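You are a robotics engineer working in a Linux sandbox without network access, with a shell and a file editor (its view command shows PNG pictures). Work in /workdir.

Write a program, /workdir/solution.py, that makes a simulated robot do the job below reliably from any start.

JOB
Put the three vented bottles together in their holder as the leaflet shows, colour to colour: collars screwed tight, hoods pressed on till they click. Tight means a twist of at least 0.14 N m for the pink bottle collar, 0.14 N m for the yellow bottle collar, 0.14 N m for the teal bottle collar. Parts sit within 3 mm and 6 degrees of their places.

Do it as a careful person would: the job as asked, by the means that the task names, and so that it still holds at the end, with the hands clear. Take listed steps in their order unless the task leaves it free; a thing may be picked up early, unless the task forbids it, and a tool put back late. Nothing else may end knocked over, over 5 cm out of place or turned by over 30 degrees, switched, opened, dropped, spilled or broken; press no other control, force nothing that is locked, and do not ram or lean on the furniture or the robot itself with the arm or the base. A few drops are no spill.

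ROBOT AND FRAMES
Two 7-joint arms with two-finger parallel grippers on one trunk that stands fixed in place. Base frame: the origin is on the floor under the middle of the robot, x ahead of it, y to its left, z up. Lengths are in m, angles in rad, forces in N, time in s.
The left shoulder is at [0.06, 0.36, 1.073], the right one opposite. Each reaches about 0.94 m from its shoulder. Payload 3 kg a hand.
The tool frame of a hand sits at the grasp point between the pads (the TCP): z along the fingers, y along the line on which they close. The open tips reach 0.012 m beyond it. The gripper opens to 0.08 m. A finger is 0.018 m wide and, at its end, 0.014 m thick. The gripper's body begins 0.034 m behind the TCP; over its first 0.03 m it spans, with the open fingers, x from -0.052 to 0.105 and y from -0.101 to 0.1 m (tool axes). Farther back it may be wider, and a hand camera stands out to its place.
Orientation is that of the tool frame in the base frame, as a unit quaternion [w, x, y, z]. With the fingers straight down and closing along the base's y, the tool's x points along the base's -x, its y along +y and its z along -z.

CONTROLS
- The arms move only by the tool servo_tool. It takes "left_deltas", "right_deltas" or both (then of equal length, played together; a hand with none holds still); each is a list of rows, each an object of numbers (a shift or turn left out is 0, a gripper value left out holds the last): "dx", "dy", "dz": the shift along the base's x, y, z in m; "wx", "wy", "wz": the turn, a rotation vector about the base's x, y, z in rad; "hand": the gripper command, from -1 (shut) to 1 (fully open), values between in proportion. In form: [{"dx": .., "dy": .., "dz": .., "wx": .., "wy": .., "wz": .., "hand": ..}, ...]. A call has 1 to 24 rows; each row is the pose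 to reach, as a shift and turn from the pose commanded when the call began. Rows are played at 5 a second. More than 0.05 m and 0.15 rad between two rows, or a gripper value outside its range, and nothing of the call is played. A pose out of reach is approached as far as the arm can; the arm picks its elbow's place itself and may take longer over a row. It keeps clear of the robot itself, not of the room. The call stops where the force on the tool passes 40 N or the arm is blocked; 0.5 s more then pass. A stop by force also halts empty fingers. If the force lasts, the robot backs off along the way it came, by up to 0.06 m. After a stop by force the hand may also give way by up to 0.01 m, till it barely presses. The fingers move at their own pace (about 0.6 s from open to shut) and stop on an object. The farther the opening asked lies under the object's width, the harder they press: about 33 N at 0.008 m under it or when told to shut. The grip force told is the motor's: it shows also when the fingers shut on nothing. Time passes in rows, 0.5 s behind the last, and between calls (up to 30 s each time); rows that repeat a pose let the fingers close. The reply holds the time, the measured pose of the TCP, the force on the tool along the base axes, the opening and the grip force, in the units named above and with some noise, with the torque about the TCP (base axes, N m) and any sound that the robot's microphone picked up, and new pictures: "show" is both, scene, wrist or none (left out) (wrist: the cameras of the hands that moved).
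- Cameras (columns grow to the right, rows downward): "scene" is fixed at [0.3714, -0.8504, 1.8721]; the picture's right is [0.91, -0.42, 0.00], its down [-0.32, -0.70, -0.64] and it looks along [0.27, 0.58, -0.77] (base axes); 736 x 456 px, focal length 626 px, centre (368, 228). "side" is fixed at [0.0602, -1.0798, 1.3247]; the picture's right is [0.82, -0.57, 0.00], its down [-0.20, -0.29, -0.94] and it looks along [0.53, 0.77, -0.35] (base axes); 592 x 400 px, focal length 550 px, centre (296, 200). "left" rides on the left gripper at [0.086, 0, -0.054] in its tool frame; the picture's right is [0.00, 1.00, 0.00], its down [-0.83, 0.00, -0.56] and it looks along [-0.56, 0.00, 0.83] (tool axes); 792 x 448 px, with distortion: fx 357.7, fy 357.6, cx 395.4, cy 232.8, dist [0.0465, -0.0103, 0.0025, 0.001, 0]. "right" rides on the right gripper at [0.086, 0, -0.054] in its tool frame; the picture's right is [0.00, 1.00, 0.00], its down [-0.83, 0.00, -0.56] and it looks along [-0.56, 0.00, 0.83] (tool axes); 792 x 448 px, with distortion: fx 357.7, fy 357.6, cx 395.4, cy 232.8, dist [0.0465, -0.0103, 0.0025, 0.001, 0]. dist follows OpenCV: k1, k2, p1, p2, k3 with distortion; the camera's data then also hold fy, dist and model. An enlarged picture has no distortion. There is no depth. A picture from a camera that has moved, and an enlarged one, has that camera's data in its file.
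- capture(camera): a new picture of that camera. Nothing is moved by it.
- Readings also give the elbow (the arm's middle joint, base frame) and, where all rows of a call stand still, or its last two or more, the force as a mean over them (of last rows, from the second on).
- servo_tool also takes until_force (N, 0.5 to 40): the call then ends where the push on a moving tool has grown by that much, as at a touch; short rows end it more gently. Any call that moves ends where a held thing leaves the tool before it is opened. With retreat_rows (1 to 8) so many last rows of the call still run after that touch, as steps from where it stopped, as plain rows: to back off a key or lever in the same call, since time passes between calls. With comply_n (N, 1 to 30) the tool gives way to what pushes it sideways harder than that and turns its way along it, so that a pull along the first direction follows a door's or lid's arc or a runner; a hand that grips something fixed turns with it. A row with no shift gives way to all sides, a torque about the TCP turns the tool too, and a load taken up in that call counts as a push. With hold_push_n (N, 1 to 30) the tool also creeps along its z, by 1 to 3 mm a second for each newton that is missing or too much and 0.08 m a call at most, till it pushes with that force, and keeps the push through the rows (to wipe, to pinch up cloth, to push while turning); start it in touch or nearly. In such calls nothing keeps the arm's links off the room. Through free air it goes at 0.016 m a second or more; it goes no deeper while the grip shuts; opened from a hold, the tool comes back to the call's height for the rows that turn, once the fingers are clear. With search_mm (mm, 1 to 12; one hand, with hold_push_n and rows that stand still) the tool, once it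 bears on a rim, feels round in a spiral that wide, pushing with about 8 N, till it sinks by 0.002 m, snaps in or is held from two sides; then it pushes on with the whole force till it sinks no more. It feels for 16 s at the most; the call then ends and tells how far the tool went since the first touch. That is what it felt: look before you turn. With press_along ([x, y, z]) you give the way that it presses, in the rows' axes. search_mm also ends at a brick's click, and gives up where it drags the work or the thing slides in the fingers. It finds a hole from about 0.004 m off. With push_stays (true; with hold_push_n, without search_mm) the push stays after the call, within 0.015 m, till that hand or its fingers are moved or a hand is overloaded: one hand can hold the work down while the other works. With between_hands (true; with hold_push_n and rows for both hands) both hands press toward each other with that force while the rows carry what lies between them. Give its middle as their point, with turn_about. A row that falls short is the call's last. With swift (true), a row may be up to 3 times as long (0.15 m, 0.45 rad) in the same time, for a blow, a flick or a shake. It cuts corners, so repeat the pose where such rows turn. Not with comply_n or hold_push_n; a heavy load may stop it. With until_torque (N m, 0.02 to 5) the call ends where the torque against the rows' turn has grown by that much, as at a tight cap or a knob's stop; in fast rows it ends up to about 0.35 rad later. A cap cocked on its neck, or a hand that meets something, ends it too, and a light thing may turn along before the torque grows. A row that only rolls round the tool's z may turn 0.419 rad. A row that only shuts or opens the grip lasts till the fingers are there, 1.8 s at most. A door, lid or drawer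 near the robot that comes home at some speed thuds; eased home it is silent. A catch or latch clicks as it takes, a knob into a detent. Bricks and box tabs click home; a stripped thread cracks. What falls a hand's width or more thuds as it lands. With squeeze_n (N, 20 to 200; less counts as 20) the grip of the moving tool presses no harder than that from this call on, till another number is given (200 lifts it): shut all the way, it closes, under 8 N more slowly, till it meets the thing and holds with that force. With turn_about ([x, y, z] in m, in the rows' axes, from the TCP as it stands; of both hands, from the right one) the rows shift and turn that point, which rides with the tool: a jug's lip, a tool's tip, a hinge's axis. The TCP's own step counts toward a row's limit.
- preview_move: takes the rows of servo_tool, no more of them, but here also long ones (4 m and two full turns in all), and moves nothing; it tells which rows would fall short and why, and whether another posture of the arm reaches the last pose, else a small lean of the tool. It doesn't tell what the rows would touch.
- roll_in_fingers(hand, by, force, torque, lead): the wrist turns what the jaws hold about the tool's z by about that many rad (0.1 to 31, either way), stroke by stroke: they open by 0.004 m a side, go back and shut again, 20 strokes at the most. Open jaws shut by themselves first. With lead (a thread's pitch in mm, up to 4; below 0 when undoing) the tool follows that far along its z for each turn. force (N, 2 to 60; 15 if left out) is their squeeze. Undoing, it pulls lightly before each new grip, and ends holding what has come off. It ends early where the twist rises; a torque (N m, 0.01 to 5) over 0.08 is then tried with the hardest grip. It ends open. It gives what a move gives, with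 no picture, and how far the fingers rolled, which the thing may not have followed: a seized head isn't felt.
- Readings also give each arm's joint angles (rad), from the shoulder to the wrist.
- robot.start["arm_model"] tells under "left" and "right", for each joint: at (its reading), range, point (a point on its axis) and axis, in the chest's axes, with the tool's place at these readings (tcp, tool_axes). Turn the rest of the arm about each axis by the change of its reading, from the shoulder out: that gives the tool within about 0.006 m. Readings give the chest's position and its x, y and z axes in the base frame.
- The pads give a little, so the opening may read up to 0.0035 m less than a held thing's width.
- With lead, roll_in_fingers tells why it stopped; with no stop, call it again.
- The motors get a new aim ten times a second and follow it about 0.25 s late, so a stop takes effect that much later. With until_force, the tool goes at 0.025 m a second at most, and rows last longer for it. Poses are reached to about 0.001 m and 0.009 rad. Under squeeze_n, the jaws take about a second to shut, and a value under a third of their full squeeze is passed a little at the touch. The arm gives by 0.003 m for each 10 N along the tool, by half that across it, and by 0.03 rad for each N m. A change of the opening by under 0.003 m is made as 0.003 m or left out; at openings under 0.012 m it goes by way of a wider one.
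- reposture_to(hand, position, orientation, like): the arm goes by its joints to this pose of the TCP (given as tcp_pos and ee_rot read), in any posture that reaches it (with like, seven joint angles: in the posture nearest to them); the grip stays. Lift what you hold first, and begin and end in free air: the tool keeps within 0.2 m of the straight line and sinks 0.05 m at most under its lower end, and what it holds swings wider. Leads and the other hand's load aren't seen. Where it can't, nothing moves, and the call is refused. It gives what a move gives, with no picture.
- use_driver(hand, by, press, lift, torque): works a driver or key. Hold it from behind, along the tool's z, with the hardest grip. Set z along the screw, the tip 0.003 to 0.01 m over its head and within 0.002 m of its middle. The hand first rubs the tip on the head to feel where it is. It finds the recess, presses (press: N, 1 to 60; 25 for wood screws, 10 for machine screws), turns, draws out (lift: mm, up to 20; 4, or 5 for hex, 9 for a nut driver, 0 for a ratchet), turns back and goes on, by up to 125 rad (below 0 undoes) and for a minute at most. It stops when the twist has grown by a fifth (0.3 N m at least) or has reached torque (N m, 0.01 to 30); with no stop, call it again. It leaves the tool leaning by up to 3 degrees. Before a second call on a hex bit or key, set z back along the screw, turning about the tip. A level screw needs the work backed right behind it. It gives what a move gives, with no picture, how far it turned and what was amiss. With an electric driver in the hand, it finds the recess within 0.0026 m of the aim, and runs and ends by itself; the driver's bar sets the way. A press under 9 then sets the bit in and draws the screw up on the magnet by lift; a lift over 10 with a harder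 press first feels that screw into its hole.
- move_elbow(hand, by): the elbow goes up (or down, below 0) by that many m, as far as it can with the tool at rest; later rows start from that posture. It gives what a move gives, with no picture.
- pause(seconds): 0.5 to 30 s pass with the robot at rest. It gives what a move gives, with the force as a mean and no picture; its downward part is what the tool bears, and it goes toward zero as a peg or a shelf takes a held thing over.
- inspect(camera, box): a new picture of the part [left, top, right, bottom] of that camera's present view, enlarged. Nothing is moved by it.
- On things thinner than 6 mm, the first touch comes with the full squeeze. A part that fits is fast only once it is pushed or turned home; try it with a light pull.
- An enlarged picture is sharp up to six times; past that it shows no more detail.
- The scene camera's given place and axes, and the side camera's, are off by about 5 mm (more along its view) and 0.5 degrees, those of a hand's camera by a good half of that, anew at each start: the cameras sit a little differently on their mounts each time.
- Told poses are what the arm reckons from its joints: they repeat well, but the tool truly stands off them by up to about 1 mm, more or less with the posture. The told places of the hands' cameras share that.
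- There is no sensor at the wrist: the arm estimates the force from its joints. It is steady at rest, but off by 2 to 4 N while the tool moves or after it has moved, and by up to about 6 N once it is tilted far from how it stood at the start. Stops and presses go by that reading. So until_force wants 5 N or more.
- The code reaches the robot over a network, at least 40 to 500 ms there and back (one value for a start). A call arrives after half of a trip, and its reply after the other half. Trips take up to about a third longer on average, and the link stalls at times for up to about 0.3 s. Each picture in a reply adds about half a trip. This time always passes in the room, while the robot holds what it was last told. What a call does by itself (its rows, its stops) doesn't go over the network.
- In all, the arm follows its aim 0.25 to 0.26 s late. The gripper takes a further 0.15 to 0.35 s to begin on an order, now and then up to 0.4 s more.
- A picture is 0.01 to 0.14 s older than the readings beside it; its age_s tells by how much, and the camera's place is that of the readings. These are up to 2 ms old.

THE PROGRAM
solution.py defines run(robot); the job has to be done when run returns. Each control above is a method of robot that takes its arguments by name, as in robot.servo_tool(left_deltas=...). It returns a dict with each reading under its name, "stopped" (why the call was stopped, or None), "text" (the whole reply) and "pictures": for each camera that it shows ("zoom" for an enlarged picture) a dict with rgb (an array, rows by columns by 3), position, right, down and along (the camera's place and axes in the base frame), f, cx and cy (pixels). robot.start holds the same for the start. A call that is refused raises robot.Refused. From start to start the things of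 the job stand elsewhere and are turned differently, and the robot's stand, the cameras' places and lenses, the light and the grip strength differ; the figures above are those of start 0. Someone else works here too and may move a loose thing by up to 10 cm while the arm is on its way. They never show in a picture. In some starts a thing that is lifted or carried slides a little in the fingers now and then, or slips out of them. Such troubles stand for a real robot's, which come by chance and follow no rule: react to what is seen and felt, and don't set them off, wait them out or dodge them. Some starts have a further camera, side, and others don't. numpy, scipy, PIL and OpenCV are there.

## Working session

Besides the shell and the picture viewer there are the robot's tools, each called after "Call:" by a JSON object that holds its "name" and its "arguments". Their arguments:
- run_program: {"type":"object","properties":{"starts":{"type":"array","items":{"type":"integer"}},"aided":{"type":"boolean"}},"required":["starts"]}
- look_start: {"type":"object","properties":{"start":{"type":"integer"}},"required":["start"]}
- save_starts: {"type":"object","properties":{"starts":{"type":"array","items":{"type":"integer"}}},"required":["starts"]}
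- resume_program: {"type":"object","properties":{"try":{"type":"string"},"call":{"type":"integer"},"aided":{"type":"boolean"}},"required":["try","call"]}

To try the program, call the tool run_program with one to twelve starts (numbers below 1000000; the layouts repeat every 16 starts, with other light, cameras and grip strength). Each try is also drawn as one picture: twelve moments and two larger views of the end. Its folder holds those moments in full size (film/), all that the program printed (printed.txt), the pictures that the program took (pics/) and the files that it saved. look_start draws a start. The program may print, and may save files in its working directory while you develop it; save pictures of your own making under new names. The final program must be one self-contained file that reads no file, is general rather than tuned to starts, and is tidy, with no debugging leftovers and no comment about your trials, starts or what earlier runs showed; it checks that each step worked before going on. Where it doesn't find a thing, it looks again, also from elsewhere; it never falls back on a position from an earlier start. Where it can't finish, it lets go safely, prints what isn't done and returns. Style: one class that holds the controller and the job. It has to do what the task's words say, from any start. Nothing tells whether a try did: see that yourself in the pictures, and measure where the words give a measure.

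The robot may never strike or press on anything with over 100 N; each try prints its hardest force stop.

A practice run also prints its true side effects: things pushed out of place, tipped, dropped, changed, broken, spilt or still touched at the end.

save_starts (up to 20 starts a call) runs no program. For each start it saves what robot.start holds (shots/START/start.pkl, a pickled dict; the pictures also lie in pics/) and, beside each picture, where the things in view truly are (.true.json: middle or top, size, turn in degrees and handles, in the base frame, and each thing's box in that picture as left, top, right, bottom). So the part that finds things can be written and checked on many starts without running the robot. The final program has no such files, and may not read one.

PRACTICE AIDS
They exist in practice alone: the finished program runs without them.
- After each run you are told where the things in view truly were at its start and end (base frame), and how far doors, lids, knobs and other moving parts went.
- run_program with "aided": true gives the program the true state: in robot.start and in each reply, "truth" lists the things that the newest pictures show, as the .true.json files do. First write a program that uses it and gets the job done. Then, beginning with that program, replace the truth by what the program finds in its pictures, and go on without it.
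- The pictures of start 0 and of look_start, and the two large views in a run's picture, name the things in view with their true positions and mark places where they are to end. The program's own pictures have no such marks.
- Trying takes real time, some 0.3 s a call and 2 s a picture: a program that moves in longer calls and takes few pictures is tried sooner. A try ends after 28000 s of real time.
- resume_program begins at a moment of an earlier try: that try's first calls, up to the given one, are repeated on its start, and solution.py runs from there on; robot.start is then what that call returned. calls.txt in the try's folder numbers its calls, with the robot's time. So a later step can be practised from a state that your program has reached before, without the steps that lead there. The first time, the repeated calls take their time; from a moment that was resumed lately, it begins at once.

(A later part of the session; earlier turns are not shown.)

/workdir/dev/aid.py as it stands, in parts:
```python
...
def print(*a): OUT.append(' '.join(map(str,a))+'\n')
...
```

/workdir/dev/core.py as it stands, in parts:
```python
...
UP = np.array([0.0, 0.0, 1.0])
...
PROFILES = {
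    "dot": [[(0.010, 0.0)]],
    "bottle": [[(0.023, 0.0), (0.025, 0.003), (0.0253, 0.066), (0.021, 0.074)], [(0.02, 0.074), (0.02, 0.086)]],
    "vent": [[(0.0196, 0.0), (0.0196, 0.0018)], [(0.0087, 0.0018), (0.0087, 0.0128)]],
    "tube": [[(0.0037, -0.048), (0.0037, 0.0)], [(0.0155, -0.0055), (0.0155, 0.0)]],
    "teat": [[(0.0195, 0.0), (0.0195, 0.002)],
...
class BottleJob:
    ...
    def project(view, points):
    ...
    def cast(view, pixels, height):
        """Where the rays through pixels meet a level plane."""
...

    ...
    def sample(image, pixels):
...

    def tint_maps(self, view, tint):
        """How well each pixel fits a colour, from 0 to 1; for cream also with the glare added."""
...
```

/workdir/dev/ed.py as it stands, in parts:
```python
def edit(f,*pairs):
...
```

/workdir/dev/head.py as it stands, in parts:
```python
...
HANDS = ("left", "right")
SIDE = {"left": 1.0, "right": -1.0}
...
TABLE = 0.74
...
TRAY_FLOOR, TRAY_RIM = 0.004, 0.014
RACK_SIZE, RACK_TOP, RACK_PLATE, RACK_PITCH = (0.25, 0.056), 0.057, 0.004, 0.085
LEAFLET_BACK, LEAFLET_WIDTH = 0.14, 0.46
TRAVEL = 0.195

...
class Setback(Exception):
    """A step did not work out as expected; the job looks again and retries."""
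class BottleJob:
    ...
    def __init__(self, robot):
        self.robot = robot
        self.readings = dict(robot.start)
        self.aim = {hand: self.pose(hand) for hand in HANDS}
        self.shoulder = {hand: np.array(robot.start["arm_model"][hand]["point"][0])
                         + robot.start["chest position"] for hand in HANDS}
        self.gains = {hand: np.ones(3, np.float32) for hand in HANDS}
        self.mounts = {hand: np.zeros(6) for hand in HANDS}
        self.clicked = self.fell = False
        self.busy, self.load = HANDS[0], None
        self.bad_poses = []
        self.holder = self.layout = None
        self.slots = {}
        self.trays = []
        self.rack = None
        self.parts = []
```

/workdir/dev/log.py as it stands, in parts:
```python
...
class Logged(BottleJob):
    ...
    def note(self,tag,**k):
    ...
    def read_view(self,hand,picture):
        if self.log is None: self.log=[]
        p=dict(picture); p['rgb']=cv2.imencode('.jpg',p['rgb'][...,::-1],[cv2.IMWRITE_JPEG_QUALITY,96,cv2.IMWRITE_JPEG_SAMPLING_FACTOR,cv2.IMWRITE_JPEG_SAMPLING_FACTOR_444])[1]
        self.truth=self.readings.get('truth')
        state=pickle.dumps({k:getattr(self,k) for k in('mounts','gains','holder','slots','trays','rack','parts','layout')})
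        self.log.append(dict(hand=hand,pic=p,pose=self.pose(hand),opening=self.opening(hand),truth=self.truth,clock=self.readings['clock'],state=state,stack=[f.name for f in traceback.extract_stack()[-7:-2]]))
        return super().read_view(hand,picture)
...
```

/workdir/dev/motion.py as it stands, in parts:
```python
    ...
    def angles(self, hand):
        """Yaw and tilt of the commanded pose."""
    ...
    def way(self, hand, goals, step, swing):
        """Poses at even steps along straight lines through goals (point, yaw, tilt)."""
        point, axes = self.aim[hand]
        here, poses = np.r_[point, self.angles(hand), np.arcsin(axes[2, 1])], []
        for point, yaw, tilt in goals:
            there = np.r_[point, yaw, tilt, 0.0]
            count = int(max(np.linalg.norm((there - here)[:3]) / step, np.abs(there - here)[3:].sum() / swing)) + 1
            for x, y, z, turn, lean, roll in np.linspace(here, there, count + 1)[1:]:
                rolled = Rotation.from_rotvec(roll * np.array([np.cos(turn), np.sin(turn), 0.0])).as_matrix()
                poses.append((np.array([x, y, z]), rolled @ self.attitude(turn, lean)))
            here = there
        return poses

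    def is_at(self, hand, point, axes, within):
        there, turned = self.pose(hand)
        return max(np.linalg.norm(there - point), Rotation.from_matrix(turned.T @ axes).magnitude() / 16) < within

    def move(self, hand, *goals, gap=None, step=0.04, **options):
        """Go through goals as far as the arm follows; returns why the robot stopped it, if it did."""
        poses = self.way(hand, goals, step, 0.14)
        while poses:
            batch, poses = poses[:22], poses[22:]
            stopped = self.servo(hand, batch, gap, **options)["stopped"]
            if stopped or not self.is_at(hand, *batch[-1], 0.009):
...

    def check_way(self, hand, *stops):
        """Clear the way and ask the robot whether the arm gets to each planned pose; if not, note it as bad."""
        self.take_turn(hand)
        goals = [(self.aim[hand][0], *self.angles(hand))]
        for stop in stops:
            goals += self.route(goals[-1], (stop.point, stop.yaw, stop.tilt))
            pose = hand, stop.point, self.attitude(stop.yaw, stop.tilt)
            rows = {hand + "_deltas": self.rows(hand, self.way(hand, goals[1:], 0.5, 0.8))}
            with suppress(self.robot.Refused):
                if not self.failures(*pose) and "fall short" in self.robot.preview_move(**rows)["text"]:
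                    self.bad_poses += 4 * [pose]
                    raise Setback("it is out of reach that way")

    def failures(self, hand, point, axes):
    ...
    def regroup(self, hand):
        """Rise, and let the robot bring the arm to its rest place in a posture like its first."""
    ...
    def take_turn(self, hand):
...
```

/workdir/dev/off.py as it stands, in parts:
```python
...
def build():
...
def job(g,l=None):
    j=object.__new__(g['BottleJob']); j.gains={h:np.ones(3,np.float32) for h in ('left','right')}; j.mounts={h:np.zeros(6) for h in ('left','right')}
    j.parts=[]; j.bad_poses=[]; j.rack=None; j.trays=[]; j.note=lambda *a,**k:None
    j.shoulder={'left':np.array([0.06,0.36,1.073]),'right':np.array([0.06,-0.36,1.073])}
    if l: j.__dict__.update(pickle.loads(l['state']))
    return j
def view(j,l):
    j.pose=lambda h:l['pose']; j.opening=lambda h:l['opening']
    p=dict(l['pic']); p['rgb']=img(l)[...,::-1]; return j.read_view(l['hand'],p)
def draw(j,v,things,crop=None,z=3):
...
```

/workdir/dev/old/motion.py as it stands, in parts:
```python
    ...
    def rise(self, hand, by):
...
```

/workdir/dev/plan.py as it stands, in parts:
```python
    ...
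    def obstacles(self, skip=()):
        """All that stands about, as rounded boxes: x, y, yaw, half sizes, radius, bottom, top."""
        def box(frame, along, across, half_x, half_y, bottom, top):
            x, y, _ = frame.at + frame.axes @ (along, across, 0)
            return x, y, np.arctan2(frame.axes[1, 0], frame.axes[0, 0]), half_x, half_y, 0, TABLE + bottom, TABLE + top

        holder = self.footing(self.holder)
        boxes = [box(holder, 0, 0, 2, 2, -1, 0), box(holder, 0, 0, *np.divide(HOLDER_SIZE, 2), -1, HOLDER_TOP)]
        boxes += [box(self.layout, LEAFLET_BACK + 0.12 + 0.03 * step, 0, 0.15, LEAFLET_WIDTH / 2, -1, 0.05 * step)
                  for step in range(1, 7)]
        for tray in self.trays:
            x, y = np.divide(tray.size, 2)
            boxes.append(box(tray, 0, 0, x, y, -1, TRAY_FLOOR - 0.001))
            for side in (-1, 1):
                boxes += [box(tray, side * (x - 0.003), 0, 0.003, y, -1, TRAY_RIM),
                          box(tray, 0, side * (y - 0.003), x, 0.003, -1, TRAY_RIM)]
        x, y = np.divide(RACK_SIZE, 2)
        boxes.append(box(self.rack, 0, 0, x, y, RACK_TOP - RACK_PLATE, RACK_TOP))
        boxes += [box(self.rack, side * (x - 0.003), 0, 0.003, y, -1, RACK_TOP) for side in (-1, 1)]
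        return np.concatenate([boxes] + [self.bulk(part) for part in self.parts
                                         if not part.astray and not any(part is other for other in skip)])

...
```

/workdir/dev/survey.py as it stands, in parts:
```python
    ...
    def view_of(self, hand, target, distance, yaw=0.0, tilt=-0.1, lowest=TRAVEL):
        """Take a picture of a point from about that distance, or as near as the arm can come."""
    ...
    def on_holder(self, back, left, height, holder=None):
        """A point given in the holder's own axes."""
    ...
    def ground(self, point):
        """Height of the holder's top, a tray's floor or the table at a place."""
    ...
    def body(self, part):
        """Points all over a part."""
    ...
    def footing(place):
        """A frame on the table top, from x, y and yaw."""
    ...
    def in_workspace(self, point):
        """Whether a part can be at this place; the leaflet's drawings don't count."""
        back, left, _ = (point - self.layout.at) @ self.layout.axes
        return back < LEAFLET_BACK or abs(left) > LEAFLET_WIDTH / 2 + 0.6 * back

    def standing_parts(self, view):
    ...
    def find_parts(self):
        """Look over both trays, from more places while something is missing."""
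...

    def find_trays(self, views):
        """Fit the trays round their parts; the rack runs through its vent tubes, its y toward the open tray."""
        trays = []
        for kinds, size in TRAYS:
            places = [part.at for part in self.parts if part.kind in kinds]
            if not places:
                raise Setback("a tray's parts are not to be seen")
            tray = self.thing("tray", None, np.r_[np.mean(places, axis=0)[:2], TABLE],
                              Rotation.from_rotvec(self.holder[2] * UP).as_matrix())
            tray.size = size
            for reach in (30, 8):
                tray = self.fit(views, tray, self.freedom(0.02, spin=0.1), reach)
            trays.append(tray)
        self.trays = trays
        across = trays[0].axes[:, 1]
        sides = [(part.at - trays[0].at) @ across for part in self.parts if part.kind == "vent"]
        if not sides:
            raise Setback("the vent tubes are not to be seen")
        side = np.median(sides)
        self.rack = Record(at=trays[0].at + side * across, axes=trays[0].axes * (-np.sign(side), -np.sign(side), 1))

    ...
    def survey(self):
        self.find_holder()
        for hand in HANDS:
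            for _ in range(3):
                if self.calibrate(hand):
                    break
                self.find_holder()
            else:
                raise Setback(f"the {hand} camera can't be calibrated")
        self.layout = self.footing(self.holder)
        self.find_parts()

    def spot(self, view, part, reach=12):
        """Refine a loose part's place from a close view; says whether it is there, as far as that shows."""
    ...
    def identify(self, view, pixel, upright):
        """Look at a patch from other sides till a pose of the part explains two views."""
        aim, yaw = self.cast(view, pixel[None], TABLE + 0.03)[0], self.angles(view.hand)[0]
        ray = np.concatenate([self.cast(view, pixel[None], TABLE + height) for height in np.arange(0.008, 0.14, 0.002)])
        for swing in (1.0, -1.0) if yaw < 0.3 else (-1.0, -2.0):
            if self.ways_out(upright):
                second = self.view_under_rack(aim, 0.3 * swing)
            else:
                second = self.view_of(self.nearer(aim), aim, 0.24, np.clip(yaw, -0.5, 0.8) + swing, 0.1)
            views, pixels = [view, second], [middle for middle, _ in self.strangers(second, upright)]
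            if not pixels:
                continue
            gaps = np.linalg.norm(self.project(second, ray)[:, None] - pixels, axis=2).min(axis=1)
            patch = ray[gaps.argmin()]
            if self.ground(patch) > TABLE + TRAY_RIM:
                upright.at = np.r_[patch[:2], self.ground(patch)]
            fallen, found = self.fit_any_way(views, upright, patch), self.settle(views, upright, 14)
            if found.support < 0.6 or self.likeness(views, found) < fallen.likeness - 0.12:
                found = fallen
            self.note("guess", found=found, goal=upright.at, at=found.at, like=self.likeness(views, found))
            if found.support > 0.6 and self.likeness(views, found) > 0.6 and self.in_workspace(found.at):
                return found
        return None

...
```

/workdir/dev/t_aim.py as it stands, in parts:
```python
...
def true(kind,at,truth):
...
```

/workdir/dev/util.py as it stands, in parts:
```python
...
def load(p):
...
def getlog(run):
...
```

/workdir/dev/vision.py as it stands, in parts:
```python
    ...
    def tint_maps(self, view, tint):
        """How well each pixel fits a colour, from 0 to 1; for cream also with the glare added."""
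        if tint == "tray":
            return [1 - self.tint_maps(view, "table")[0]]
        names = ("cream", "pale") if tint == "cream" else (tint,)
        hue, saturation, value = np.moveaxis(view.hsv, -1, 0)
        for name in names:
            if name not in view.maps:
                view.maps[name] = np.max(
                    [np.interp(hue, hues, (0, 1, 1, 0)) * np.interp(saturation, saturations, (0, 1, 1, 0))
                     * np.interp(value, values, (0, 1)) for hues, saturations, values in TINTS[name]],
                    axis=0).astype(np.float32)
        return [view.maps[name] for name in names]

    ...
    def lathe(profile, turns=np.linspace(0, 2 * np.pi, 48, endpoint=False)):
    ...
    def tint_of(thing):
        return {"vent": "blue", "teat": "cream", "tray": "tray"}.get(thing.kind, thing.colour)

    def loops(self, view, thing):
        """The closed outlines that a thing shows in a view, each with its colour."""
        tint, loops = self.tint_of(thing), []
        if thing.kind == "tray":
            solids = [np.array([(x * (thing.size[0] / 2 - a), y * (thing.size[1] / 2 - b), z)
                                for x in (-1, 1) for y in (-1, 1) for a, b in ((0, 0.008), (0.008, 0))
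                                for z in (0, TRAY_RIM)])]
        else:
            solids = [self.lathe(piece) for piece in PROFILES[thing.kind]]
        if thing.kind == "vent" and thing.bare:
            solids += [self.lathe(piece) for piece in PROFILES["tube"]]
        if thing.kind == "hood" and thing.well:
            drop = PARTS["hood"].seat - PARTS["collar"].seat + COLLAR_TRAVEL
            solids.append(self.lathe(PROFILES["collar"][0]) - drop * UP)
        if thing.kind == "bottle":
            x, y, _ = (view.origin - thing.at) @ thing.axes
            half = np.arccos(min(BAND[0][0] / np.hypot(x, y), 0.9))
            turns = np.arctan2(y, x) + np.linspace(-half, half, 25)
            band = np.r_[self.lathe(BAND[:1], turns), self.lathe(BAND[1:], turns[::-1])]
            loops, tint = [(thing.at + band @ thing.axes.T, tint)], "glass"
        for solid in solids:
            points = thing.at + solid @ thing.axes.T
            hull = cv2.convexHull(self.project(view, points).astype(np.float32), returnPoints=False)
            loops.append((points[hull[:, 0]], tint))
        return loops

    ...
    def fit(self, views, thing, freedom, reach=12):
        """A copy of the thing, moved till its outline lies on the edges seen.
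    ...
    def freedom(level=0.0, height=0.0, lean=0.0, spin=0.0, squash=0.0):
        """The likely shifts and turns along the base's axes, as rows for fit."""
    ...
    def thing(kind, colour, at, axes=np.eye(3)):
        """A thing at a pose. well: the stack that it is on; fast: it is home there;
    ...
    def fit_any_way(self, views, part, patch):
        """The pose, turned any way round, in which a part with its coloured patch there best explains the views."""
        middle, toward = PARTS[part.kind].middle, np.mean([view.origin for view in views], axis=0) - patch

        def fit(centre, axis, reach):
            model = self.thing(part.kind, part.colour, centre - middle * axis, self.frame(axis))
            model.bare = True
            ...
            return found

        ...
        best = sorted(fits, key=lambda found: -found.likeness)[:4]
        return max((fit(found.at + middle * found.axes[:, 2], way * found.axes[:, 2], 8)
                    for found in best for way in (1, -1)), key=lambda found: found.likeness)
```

View /tmp/s.png

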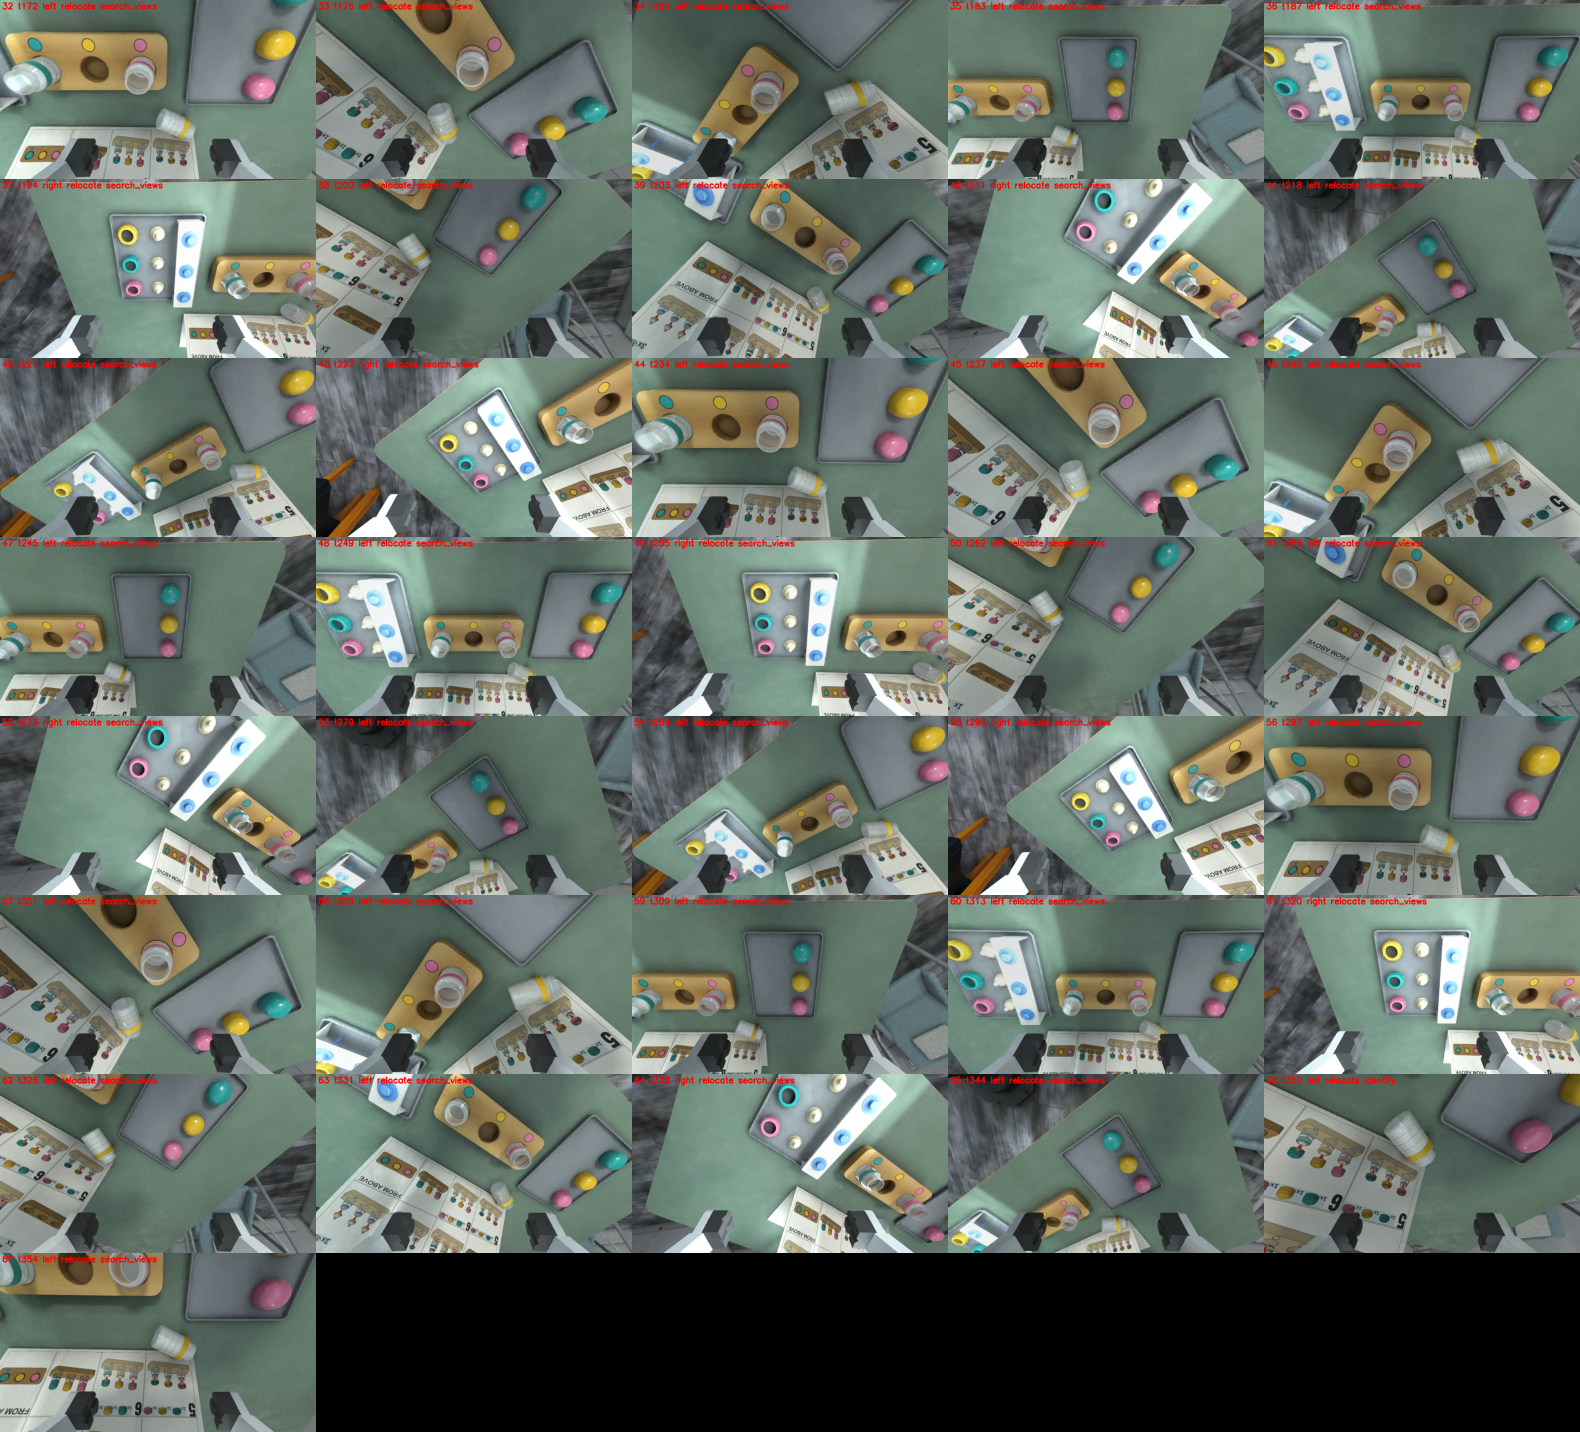

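```bash
cd /workdir; ls shots | head -30 | tr '\n' ' '; python3 - <<'EOF'
import json,glob,numpy as np,sys
names=set()
for d in sorted(glob.glob('shots/*'),key=lambda s:int(s.split('/')[1]))[:16]:
    T={}
    for f in glob.glob(d+'/pics/*.true.json'):
        j=json.load(open(f)); j=j if isinstance(j,list) else j.get('things',j)
        for t in j: T[t['name']]=t; names.add(t['name'])
    h=T.get('bamboo bottle holder'); L=[t for n,t in T.items() if 'leaf' in n or 'card' in n or 'stand' in n]
    print(d,h and h.get('centre'),[{k:v for k,v in t.items() if k!='box'} for t in L])
print(names)
EOF
```

```text
0 1 10 11 12 13 14 15 2 3 4 5 6 7 8 9 shots/0 [0.782, 0.043, 0.758] []
shots/1 [0.782, 0.113, 0.758] []
shots/2 [0.746, 0.085, 0.758] []
shots/3 [0.711, 0.113, 0.758] []
shots/4 [0.782, 0.113, 0.758] []
shots/5 [0.57, 0.043, 0.758] []
shots/6 [0.677, 0.007, 0.758] []
shots/7 [0.641, 0.043, 0.758] []
shots/8 [0.747, 0.144, 0.758] []
shots/9 [0.641, 0.043, 0.758] []
shots/10 [0.782, -0.028, 0.758] []
shots/11 [0.641, 0.113, 0.758] []
shots/12 [0.711, 0.042, 0.758] []
shots/13 [0.747, 0.078, 0.758] []
shots/14 [0.747, 0.007, 0.758] []
shots/15 [0.641, 0.043, 0.758] []
{'yellow bottle hood', 'blue vent tube', 'yellow vented bottle', 'yellow bottle collar', 'teal vented bottle', 'pink bottle collar', 'teal bottle collar', 'pink vented bottle', 'pink bottle hood', 'bamboo bottle holder', 'teal bottle hood', 'latex teat'}
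```

View /workdir/start0/pics/000_side.png

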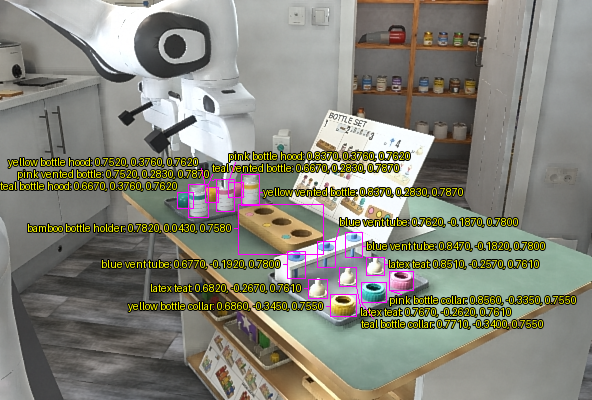

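```bash
cd /workdir/dev; cat > t_leaf.py <<'EOF'
from off import *
g=build(); UP=g['UP']; T=g['TABLE']
ims=[]
for run,idx in (('035_start51',38),('035_start51',39),('035_start53',None),('035_start50',None)):
    L=getlog(run)
    l=L[idx] if idx else [l for l in L if 'find_parts' in l['stack']][3] if run!='035_start53' else [l for l in L if 'search_views' in l['stack'] and l['clock']>430][8]
    l['state']=L[40]['state']; j=job(g,l); v=view(j,l); im=np.clip(v.rgb[...,::-1],0,255).astype(np.uint8).copy()
    for b in (0.14,0.18,0.22):
        p=j.project(v,np.array([j.layout.at+j.layout.axes@(b,y,0) for y in np.linspace(-0.3,0.3,31)]))
        cv2.polylines(im,[p.astype(np.int32)],False,(0,0,255) if b==0.14 else (255,0,0),1)
    for y in (-0.23,-0.2,0,0.2,0.23):
        p=j.project(v,np.array([j.layout.at+j.layout.axes@(b,y,0) for b in np.linspace(0.1,0.35,11)]))
        cv2.polylines(im,[p.astype(np.int32)],False,(0,255,0),1)
    ims.append(im)
cv2.imwrite('/tmp/s.png',np.vstack([np.hstack(ims[:2]),np.hstack(ims[2:])]))
EOF
python3 t_leaf.py
```

```text
(no output)
```

View /tmp/s.png

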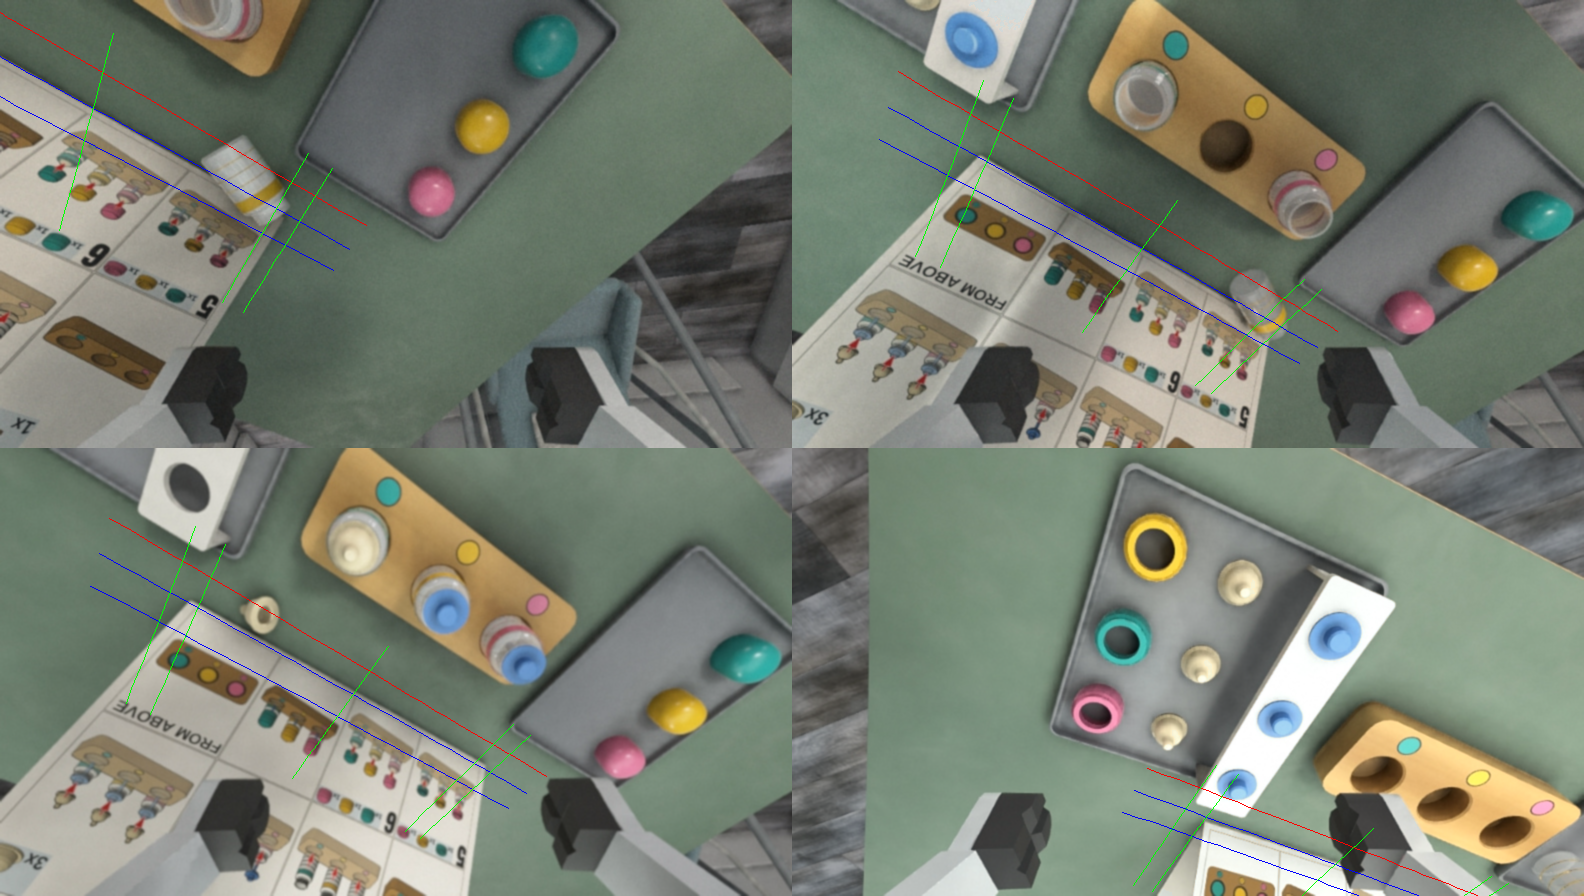

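```bash
cd /workdir/dev; cat > t_leaf2.py <<'EOF'
from off import *
import glob,os
g=build(); UP=g['UP']; T=g['TABLE']
for d in sorted(glob.glob('../runs/031_*')+glob.glob('../runs/032_*')+glob.glob('../runs/035_*'))[2:]:
    run=os.path.basename(d); L=getlog(run)
    if int(run.split('start')[1])>47+2: continue
    st=[l for l in L if 'pick' in l['stack']][0]['state']; pts=[]
    for l in [l for l in L if 'calibrate' in l['stack'] or 'find_holder' in l['stack']]:
        l['state']=st; j=job(g,l); v=view(j,l); m=j.tint_maps(v,'table')[0]; x0,y0,_=j.holder
        for y in np.linspace(-0.15,0.15,13):
            b=np.arange(0.13,0.23,0.001); P=np.c_[x0+b,np.full(len(b),y0+y),np.full(len(b),T)]; px=j.project(v,P)
            if j.sample(v.clear,px[None]).min()<1: continue
            s=j.sample(m,px[None])[0]
            if s[:15].mean()>0.8 and s[-15:].mean()<0.3: pts.append((y,b[np.argmax(np.cumsum(s-0.5))]))
    pts=np.array(pts); k=np.polyfit(*pts.T,1) if len(pts)>5 else (0,0)
    if len(pts)>5:
        ok=np.abs(np.polyval(k,pts[:,0])-pts[:,1])<0.008; k=np.polyfit(*pts[ok].T,1)
    print(run,'n',len(pts),'back %.3f slope %.3f'%(k[1],-k[0]),'holder yaw %.3f'%j.holder[2],'trays',[round(float(np.arctan2(t.axes[1,0],t.axes[0,0])),3) for t in j.trays])
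# lean: the board's left edge seen from two views
L=getlog('035_start51'); out=[]
for i in (38,39):
    l=L[i]; j=job(g,l); v=view(j,l)
    a,b={38:((287,207),(190,345)),39:((1280-792,335),(1252-792,440))}[i]
    P=j.cast(v,np.array([a,b],float),T); n=np.cross(P[0]-v.origin,P[1]-v.origin); out.append(n/np.linalg.norm(n)); print((P[0]-j.layout.at).round(3))
    e=np.cross(n,[0,1,0]); print('edge dir (in plane y=const)',(e/np.linalg.norm(e)).round(2))
EOF
python3 t_leaf2.py
```

```text
031_start32 n 111 back 0.176 slope 0.019 holder yaw 0.001 trays [0.059, -0.0]
031_start33 n 98 back 0.174 slope 0.097 holder yaw 0.003 trays [0.002, 0.002]
031_start34 n 110 back 0.175 slope -0.003 holder yaw -0.065 trays [-0.001, 0.0]
031_start35 n 111 back 0.181 slope -0.020 holder yaw -0.000 trays [0.0, 0.002]
031_start36 n 95 back 0.177 slope 0.109 holder yaw 0.004 trays [0.002, 0.001]
031_start37 n 113 back 0.174 slope 0.004 holder yaw 0.001 trays [-0.001, -0.001]
032_start38 n 113 back 0.171 slope -0.023 holder yaw -0.009 trays [-0.002, -0.003]
032_start39 n 111 back 0.173 slope -0.014 holder yaw -0.006 trays [-0.007, 0.001]
032_start40 n 106 back 0.176 slope 0.001 holder yaw 0.031 trays [0.002, 0.001]
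032_start41 n 114 back 0.179 slope -0.062 holder yaw 0.002 trays [0.002, -0.003]
032_start42 n 109 back 0.173 slope -0.056 holder yaw 0.001 trays [-0.002, -0.056]
032_start43 n 111 back 0.172 slope -0.062 holder yaw 0.000 trays [-0.0, 0.004]
032_start44 n 114 back 0.174 slope -0.115 holder yaw 0.000 trays [0.0, 0.0]
032_start45 n 111 back 0.173 slope 0.051 holder yaw 0.001 trays [-0.002, 0.006]
032_start46 n 110 back 0.168 slope 0.022 holder yaw -0.002 trays [-0.003, -0.003]
032_start47 n 112 back 0.169 slope 0.031 holder yaw -0.000 trays [-0.006, -0.0]
035_start48 n 109 back 0.175 slope 0.018 holder yaw -0.001 trays [0.056, 0.002]
035_start49 n 97 back 0.173 slope 0.097 holder yaw 0.002 trays [0.002, -0.001]
[0.171 0.209 0.   ]
edge dir (in plane y=const) [ 0.24  0.   -0.97]
[0.192 0.239 0.   ]
edge dir (in plane y=const) [ 0.65 -0.    0.76]
```

```bash
cd /workdir/dev; for f in head vconst motion vision survey plan skills; do cp $f.py old/${f}_035.py; done; python3 - <<'EOF'
from ed import edit
edit('head.py',
('''LEAFLET_BACK, LEAFLET_WIDTH = 0.14, 0.46
''','''# The leaflet's board: how far its foot is behind the holder; its width, height and run per rise.
LEAFLET_BACK, LEAFLET_WIDTH, LEAFLET_TOP, LEAFLET_LEAN = 0.175, 0.42, 0.25, 0.57
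'''),
('self.holder = self.layout = None','self.holder = self.layout = self.leaflet = None'))
edit('motion.py',
('''    def check_way(self, hand, *stops):
        """Clear the way and ask the robot whether the arm gets to each planned pose; if not, note it as bad."""
        self.take_turn(hand)
        goals = [(self.aim[hand][0], *self.angles(hand))]
''','''    def out_of_reach(self, hand, stops):
        """The first of the planned poses that the robot says the arm would not get to, if there is one."""
        goals = [(self.aim[hand][0], *self.angles(hand))]
'''),
('''                    self.bad_poses += 4 * [pose]
                    raise Setback("it is out of reach that way")
''','''                    return pose
        return None

    def check_way(self, hand, *stops):
        """Clear the way and see that the arm gets to each planned pose, if need be from a fresh posture."""
        self.take_turn(hand)
        if self.out_of_reach(hand, stops):
            self.regroup(hand)
            if pose := self.out_of_reach(hand, stops):
                self.bad_poses += 4 * [pose]
                raise Setback("it is out of reach that way")
'''))
edit('vision.py',
('return {"vent": "blue", "teat": "cream", "tray": "tray"}.get','return {"vent": "blue", "teat": "cream", "furniture": "not table"}.get'),
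('if tint == "tray":','if tint == "not table":'),
('''        if thing.kind == "tray":
            solids = [np.array([(x * (thing.size[0] / 2 - a), y * (thing.size[1] / 2 - b), z)
                                for x in (-1, 1) for y in (-1, 1) for a, b in ((0, 0.008), (0.008, 0))
                                for z in (0, TRAY_RIM)])]
        else:
            solids = [self.lathe(piece) for piece in PROFILES[thing.kind]]
''','''        solids = [thing.corners] if thing.kind == "furniture" else list(map(self.lathe, PROFILES[thing.kind]))
'''),
('''        return max((fit(found.at + middle * found.axes[:, 2], way * found.axes[:, 2], 8)
                    for found in best for way in (1, -1)), key=lambda found: found.likeness)
''','''        return max((fit(found.at + middle * found.axes[:, 2], way * found.axes[:, 2], 8)
                    for found in best for way in (1, -1)), key=lambda found: found.likeness)

    def rest_on_ground(self, views, part):
        """Fit a fallen part anew where its pose has it sunk into what it lies on."""
        for _ in range(3):
            sunk = self.ground(part.at) - self.body(part)[:, 2].min()
            if 0.002 < sunk < 0.012:
                part.at = part.at + sunk * UP
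                part = self.fit(views, part, self.freedom(0.005, 0.0002, 0.1, 0.1), 12)
        return part
'''))
edit('survey.py',
('''        back, left, _ = (point - self.layout.at) @ self.layout.axes
        return back < LEAFLET_BACK or abs(left) > LEAFLET_WIDTH / 2 + 0.6 * back
''','''        back, left, _ = (point - self.leaflet.at) @ self.leaflet.axes
        return back < 0.005 or abs(left) > LEAFLET_WIDTH / 2 + 0.02 + 0.8 * back
'''),
('''    def find_trays(self, views):
''','''    def fit_furniture(self, views, at, corners):
        """A convex thing that stands on the table near a place, turned about as the holder is."""
        found = self.thing("furniture", None, np.r_[at[:2], TABLE], self.layout.axes)
        found.corners = np.array(corners)
        for reach in (30, 8):
            found = self.fit(views, found, self.freedom(0.02, spin=0.1), reach)
        return found

    def find_leaflet(self):
        """Fit the leaflet's board; unless that works, keep well clear of where it may be."""
        views = [self.view_of(hand, self.on_holder(0.08, 0.1 * SIDE[hand], 0), 0.42) for hand in HANDS[::-1]]
        corners = [(LEAFLET_LEAN * z, side * LEAFLET_WIDTH / 2, z) for side in (-1, 1) for z in (0, LEAFLET_TOP)]
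        self.leaflet = self.fit_furniture(views, self.on_holder(LEAFLET_BACK, 0, 0), corners)
        self.note("leaflet", back=(self.leaflet.at - self.layout.at), yaw=self.leaflet.axes[1, 0], s=self.leaflet.support, seen=self.leaflet.seen)
        if self.leaflet.support < 0.4:
            self.leaflet = Record(at=self.on_holder(LEAFLET_BACK - 0.035, 0, 0), axes=self.layout.axes)

    def find_trays(self, views):
'''),
('''            tray = self.thing("tray", None, np.r_[np.mean(places, axis=0)[:2], TABLE],
                              Rotation.from_rotvec(self.holder[2] * UP).as_matrix())
            tray.size = size
            for reach in (30, 8):
                tray = self.fit(views, tray, self.freedom(0.02, spin=0.1), reach)
            trays.append(tray)
''','''            corners = [(x * (size[0] / 2 - a), y * (size[1] / 2 - b), z) for x in (-1, 1) for y in (-1, 1)
                       for a, b in ((0, 0.008), (0.008, 0)) for z in (0, TRAY_RIM)]
            trays.append(self.fit_furniture(views, np.mean(places, axis=0), corners))
            trays[-1].size = size
'''),
('''        self.layout = self.footing(self.holder)
        self.find_parts()
''','''        self.layout = self.footing(self.holder)
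        self.find_leaflet()
        self.find_parts()
'''),
('''                found = fallen
''','''                found = self.rest_on_ground(views, fallen)
'''))
edit('plan.py',
('''        boxes += [box(self.layout, LEAFLET_BACK + 0.12 + 0.03 * step, 0, 0.15, LEAFLET_WIDTH / 2, -1, 0.05 * step)
                  for step in range(1, 7)]
''','''        heights = np.r_[0, np.geomspace(0.012, LEAFLET_TOP + 0.03, 10)]
        boxes += [box(self.leaflet, LEAFLET_LEAN * low + 0.1, 0, 0.103, LEAFLET_WIDTH / 2 + 0.01, -1, high)
                  for low, high in zip(heights, heights[1:])]
'''))
edit('log.py',("'rack','parts','layout')","'rack','parts','layout','leaflet')"))
edit('off.py',("    if l: j.__dict__.update(pickle.loads(l['state']))\n","""    if l: j.__dict__.update(pickle.loads(l['state']))
    for t in j.trays:
        if t.kind=='tray': t.kind='furniture'; t.corners=np.array([(x*(t.size[0]/2-a),y*(t.size[1]/2-b),z) for x in (-1,1) for y in (-1,1) for a,b in ((0,0.008),(0.008,0)) for z in (0,0.014)])
    if getattr(j,'layout',None) is not None and getattr(j,'leaflet',None) is None: j.leaflet=g['Record'](at=j.on_holder(0.175,0,0),axes=j.layout.axes)
"""))
EOF
cat > t_leaf3.py <<'EOF'
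from off import *
import glob,os
g=build(); UP=g['UP']; T=g['TABLE']; ims=[]
C=[(g['LEAFLET_LEAN']*z,s*g['LEAFLET_WIDTH']/2,z) for s in (-1,1) for z in (0,g['LEAFLET_TOP'])]
for d in sorted(glob.glob('../runs/031_*')+glob.glob('../runs/032_*'))[2:]:
    run=os.path.basename(d); L=getlog(run); st=[l for l in L if 'pick' in l['stack']][0]['state']; out=[]
    cal=[l for l in L if 'calibrate' in l['stack']]
    for name,ls in (('holder',[L[0]]),('cal',[cal[0],cal[6]]),('parts',[l for l in L if 'find_parts' in l['stack']][:4])):
        V=[]
        for l in ls: l['state']=st; j=job(g,l); V.append(view(j,l))
        j.parts=[]; j.rack=None
        f=j.fit_furniture(V,j.on_holder(0.175,0,0),C); out.append('%s %s %.3f s%.2f/%.2f'%(name,((f.at-j.layout.at)[:2]*1000).round(),f.axes[1,0],f.support,f.seen))
        if run[-2:] in ('33','44') and name!='parts': ims.append(draw(j,V[0],[f],z=1))
    print(run[-2:],' | '.join(out))
cv2.imwrite('/tmp/s.png',np.vstack([np.hstack(ims[:2]),np.hstack(ims[2:])]))
EOF
python3 t_leaf3.py
```

```text
32 holder [178.   1.] 0.022 s1.00/0.23 | cal [179.   0.] 0.017 s1.00/0.19 | parts [176.  -2.] 0.020 s0.78/0.27
33 holder [180. -32.] 0.088 s1.00/0.26 | cal [177.   0.] 0.093 s0.88/0.22 | parts [178. -29.] 0.093 s0.75/0.29
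34 holder [176.  -5.] -0.008 s1.00/0.29 | cal [178. -11.] -0.003 s0.93/0.20 | parts [176.  -3.] -0.006 s0.78/0.28
35 holder [182.   3.] -0.019 s1.00/0.28 | cal [183.  -0.] -0.022 s0.98/0.20 | parts [183.   5.] -0.019 s0.77/0.28
36 holder [181.  -8.] 0.099 s1.00/0.25 | cal [178.  13.] 0.101 s0.91/0.22 | parts [179.  -5.] 0.101 s0.78/0.27
37 holder [174.  -4.] 0.002 s0.81/0.38 | cal [177.   0.] 0.004 s1.00/0.18 | parts [176.  -1.] 0.000 s0.75/0.28
38 holder [173.  17.] -0.029 s0.93/0.27 | cal [175.  17.] -0.028 s0.99/0.22 | parts [173.  20.] -0.028 s0.77/0.29
39 holder [176.  -3.] -0.012 s0.88/0.28 | cal [176.  -1.] -0.022 s0.76/0.19 | parts [175.   1.] -0.014 s0.59/0.27
40 holder [178.  25.] -0.006 s0.97/0.23 | cal [179.  23.] -0.004 s0.98/0.19 | parts [177.  27.] -0.005 s0.71/0.28
41 holder [181.   0.] -0.068 s0.90/0.28 | cal [180.   1.] -0.068 s0.72/0.20 | parts [180.   4.] -0.070 s0.58/0.28
42 holder [177.  21.] -0.060 s1.00/0.25 | cal [176.   0.] -0.056 s0.95/0.20 | parts [175.  17.] -0.057 s0.74/0.28
43 holder [175.  17.] -0.062 s0.84/0.41 | cal [176.  16.] -0.065 s0.98/0.20 | parts [176.  19.] -0.064 s0.73/0.29
44 holder [181.  41.] -0.115 s1.00/0.23 | cal [181.  41.] -0.116 s0.88/0.20 | parts [180.  44.] -0.123 s0.64/0.30
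45 holder [172.  18.] 0.051 s0.73/0.27 | cal [175.  -9.] 0.049 s1.00/0.21 | parts [175. -11.] 0.051 s0.64/0.28
46 holder [169.  -6.] 0.014 s1.00/0.28 | cal [170.  -1.] 0.016 s1.00/0.18 | parts [168.  -7.] 0.015 s0.69/0.28
47 holder [169.  11.] 0.032 s0.87/0.31 | cal [171.  14.] 0.028 s1.00/0.20 | parts [171.  11.] 0.030 s0.76/0.29
```

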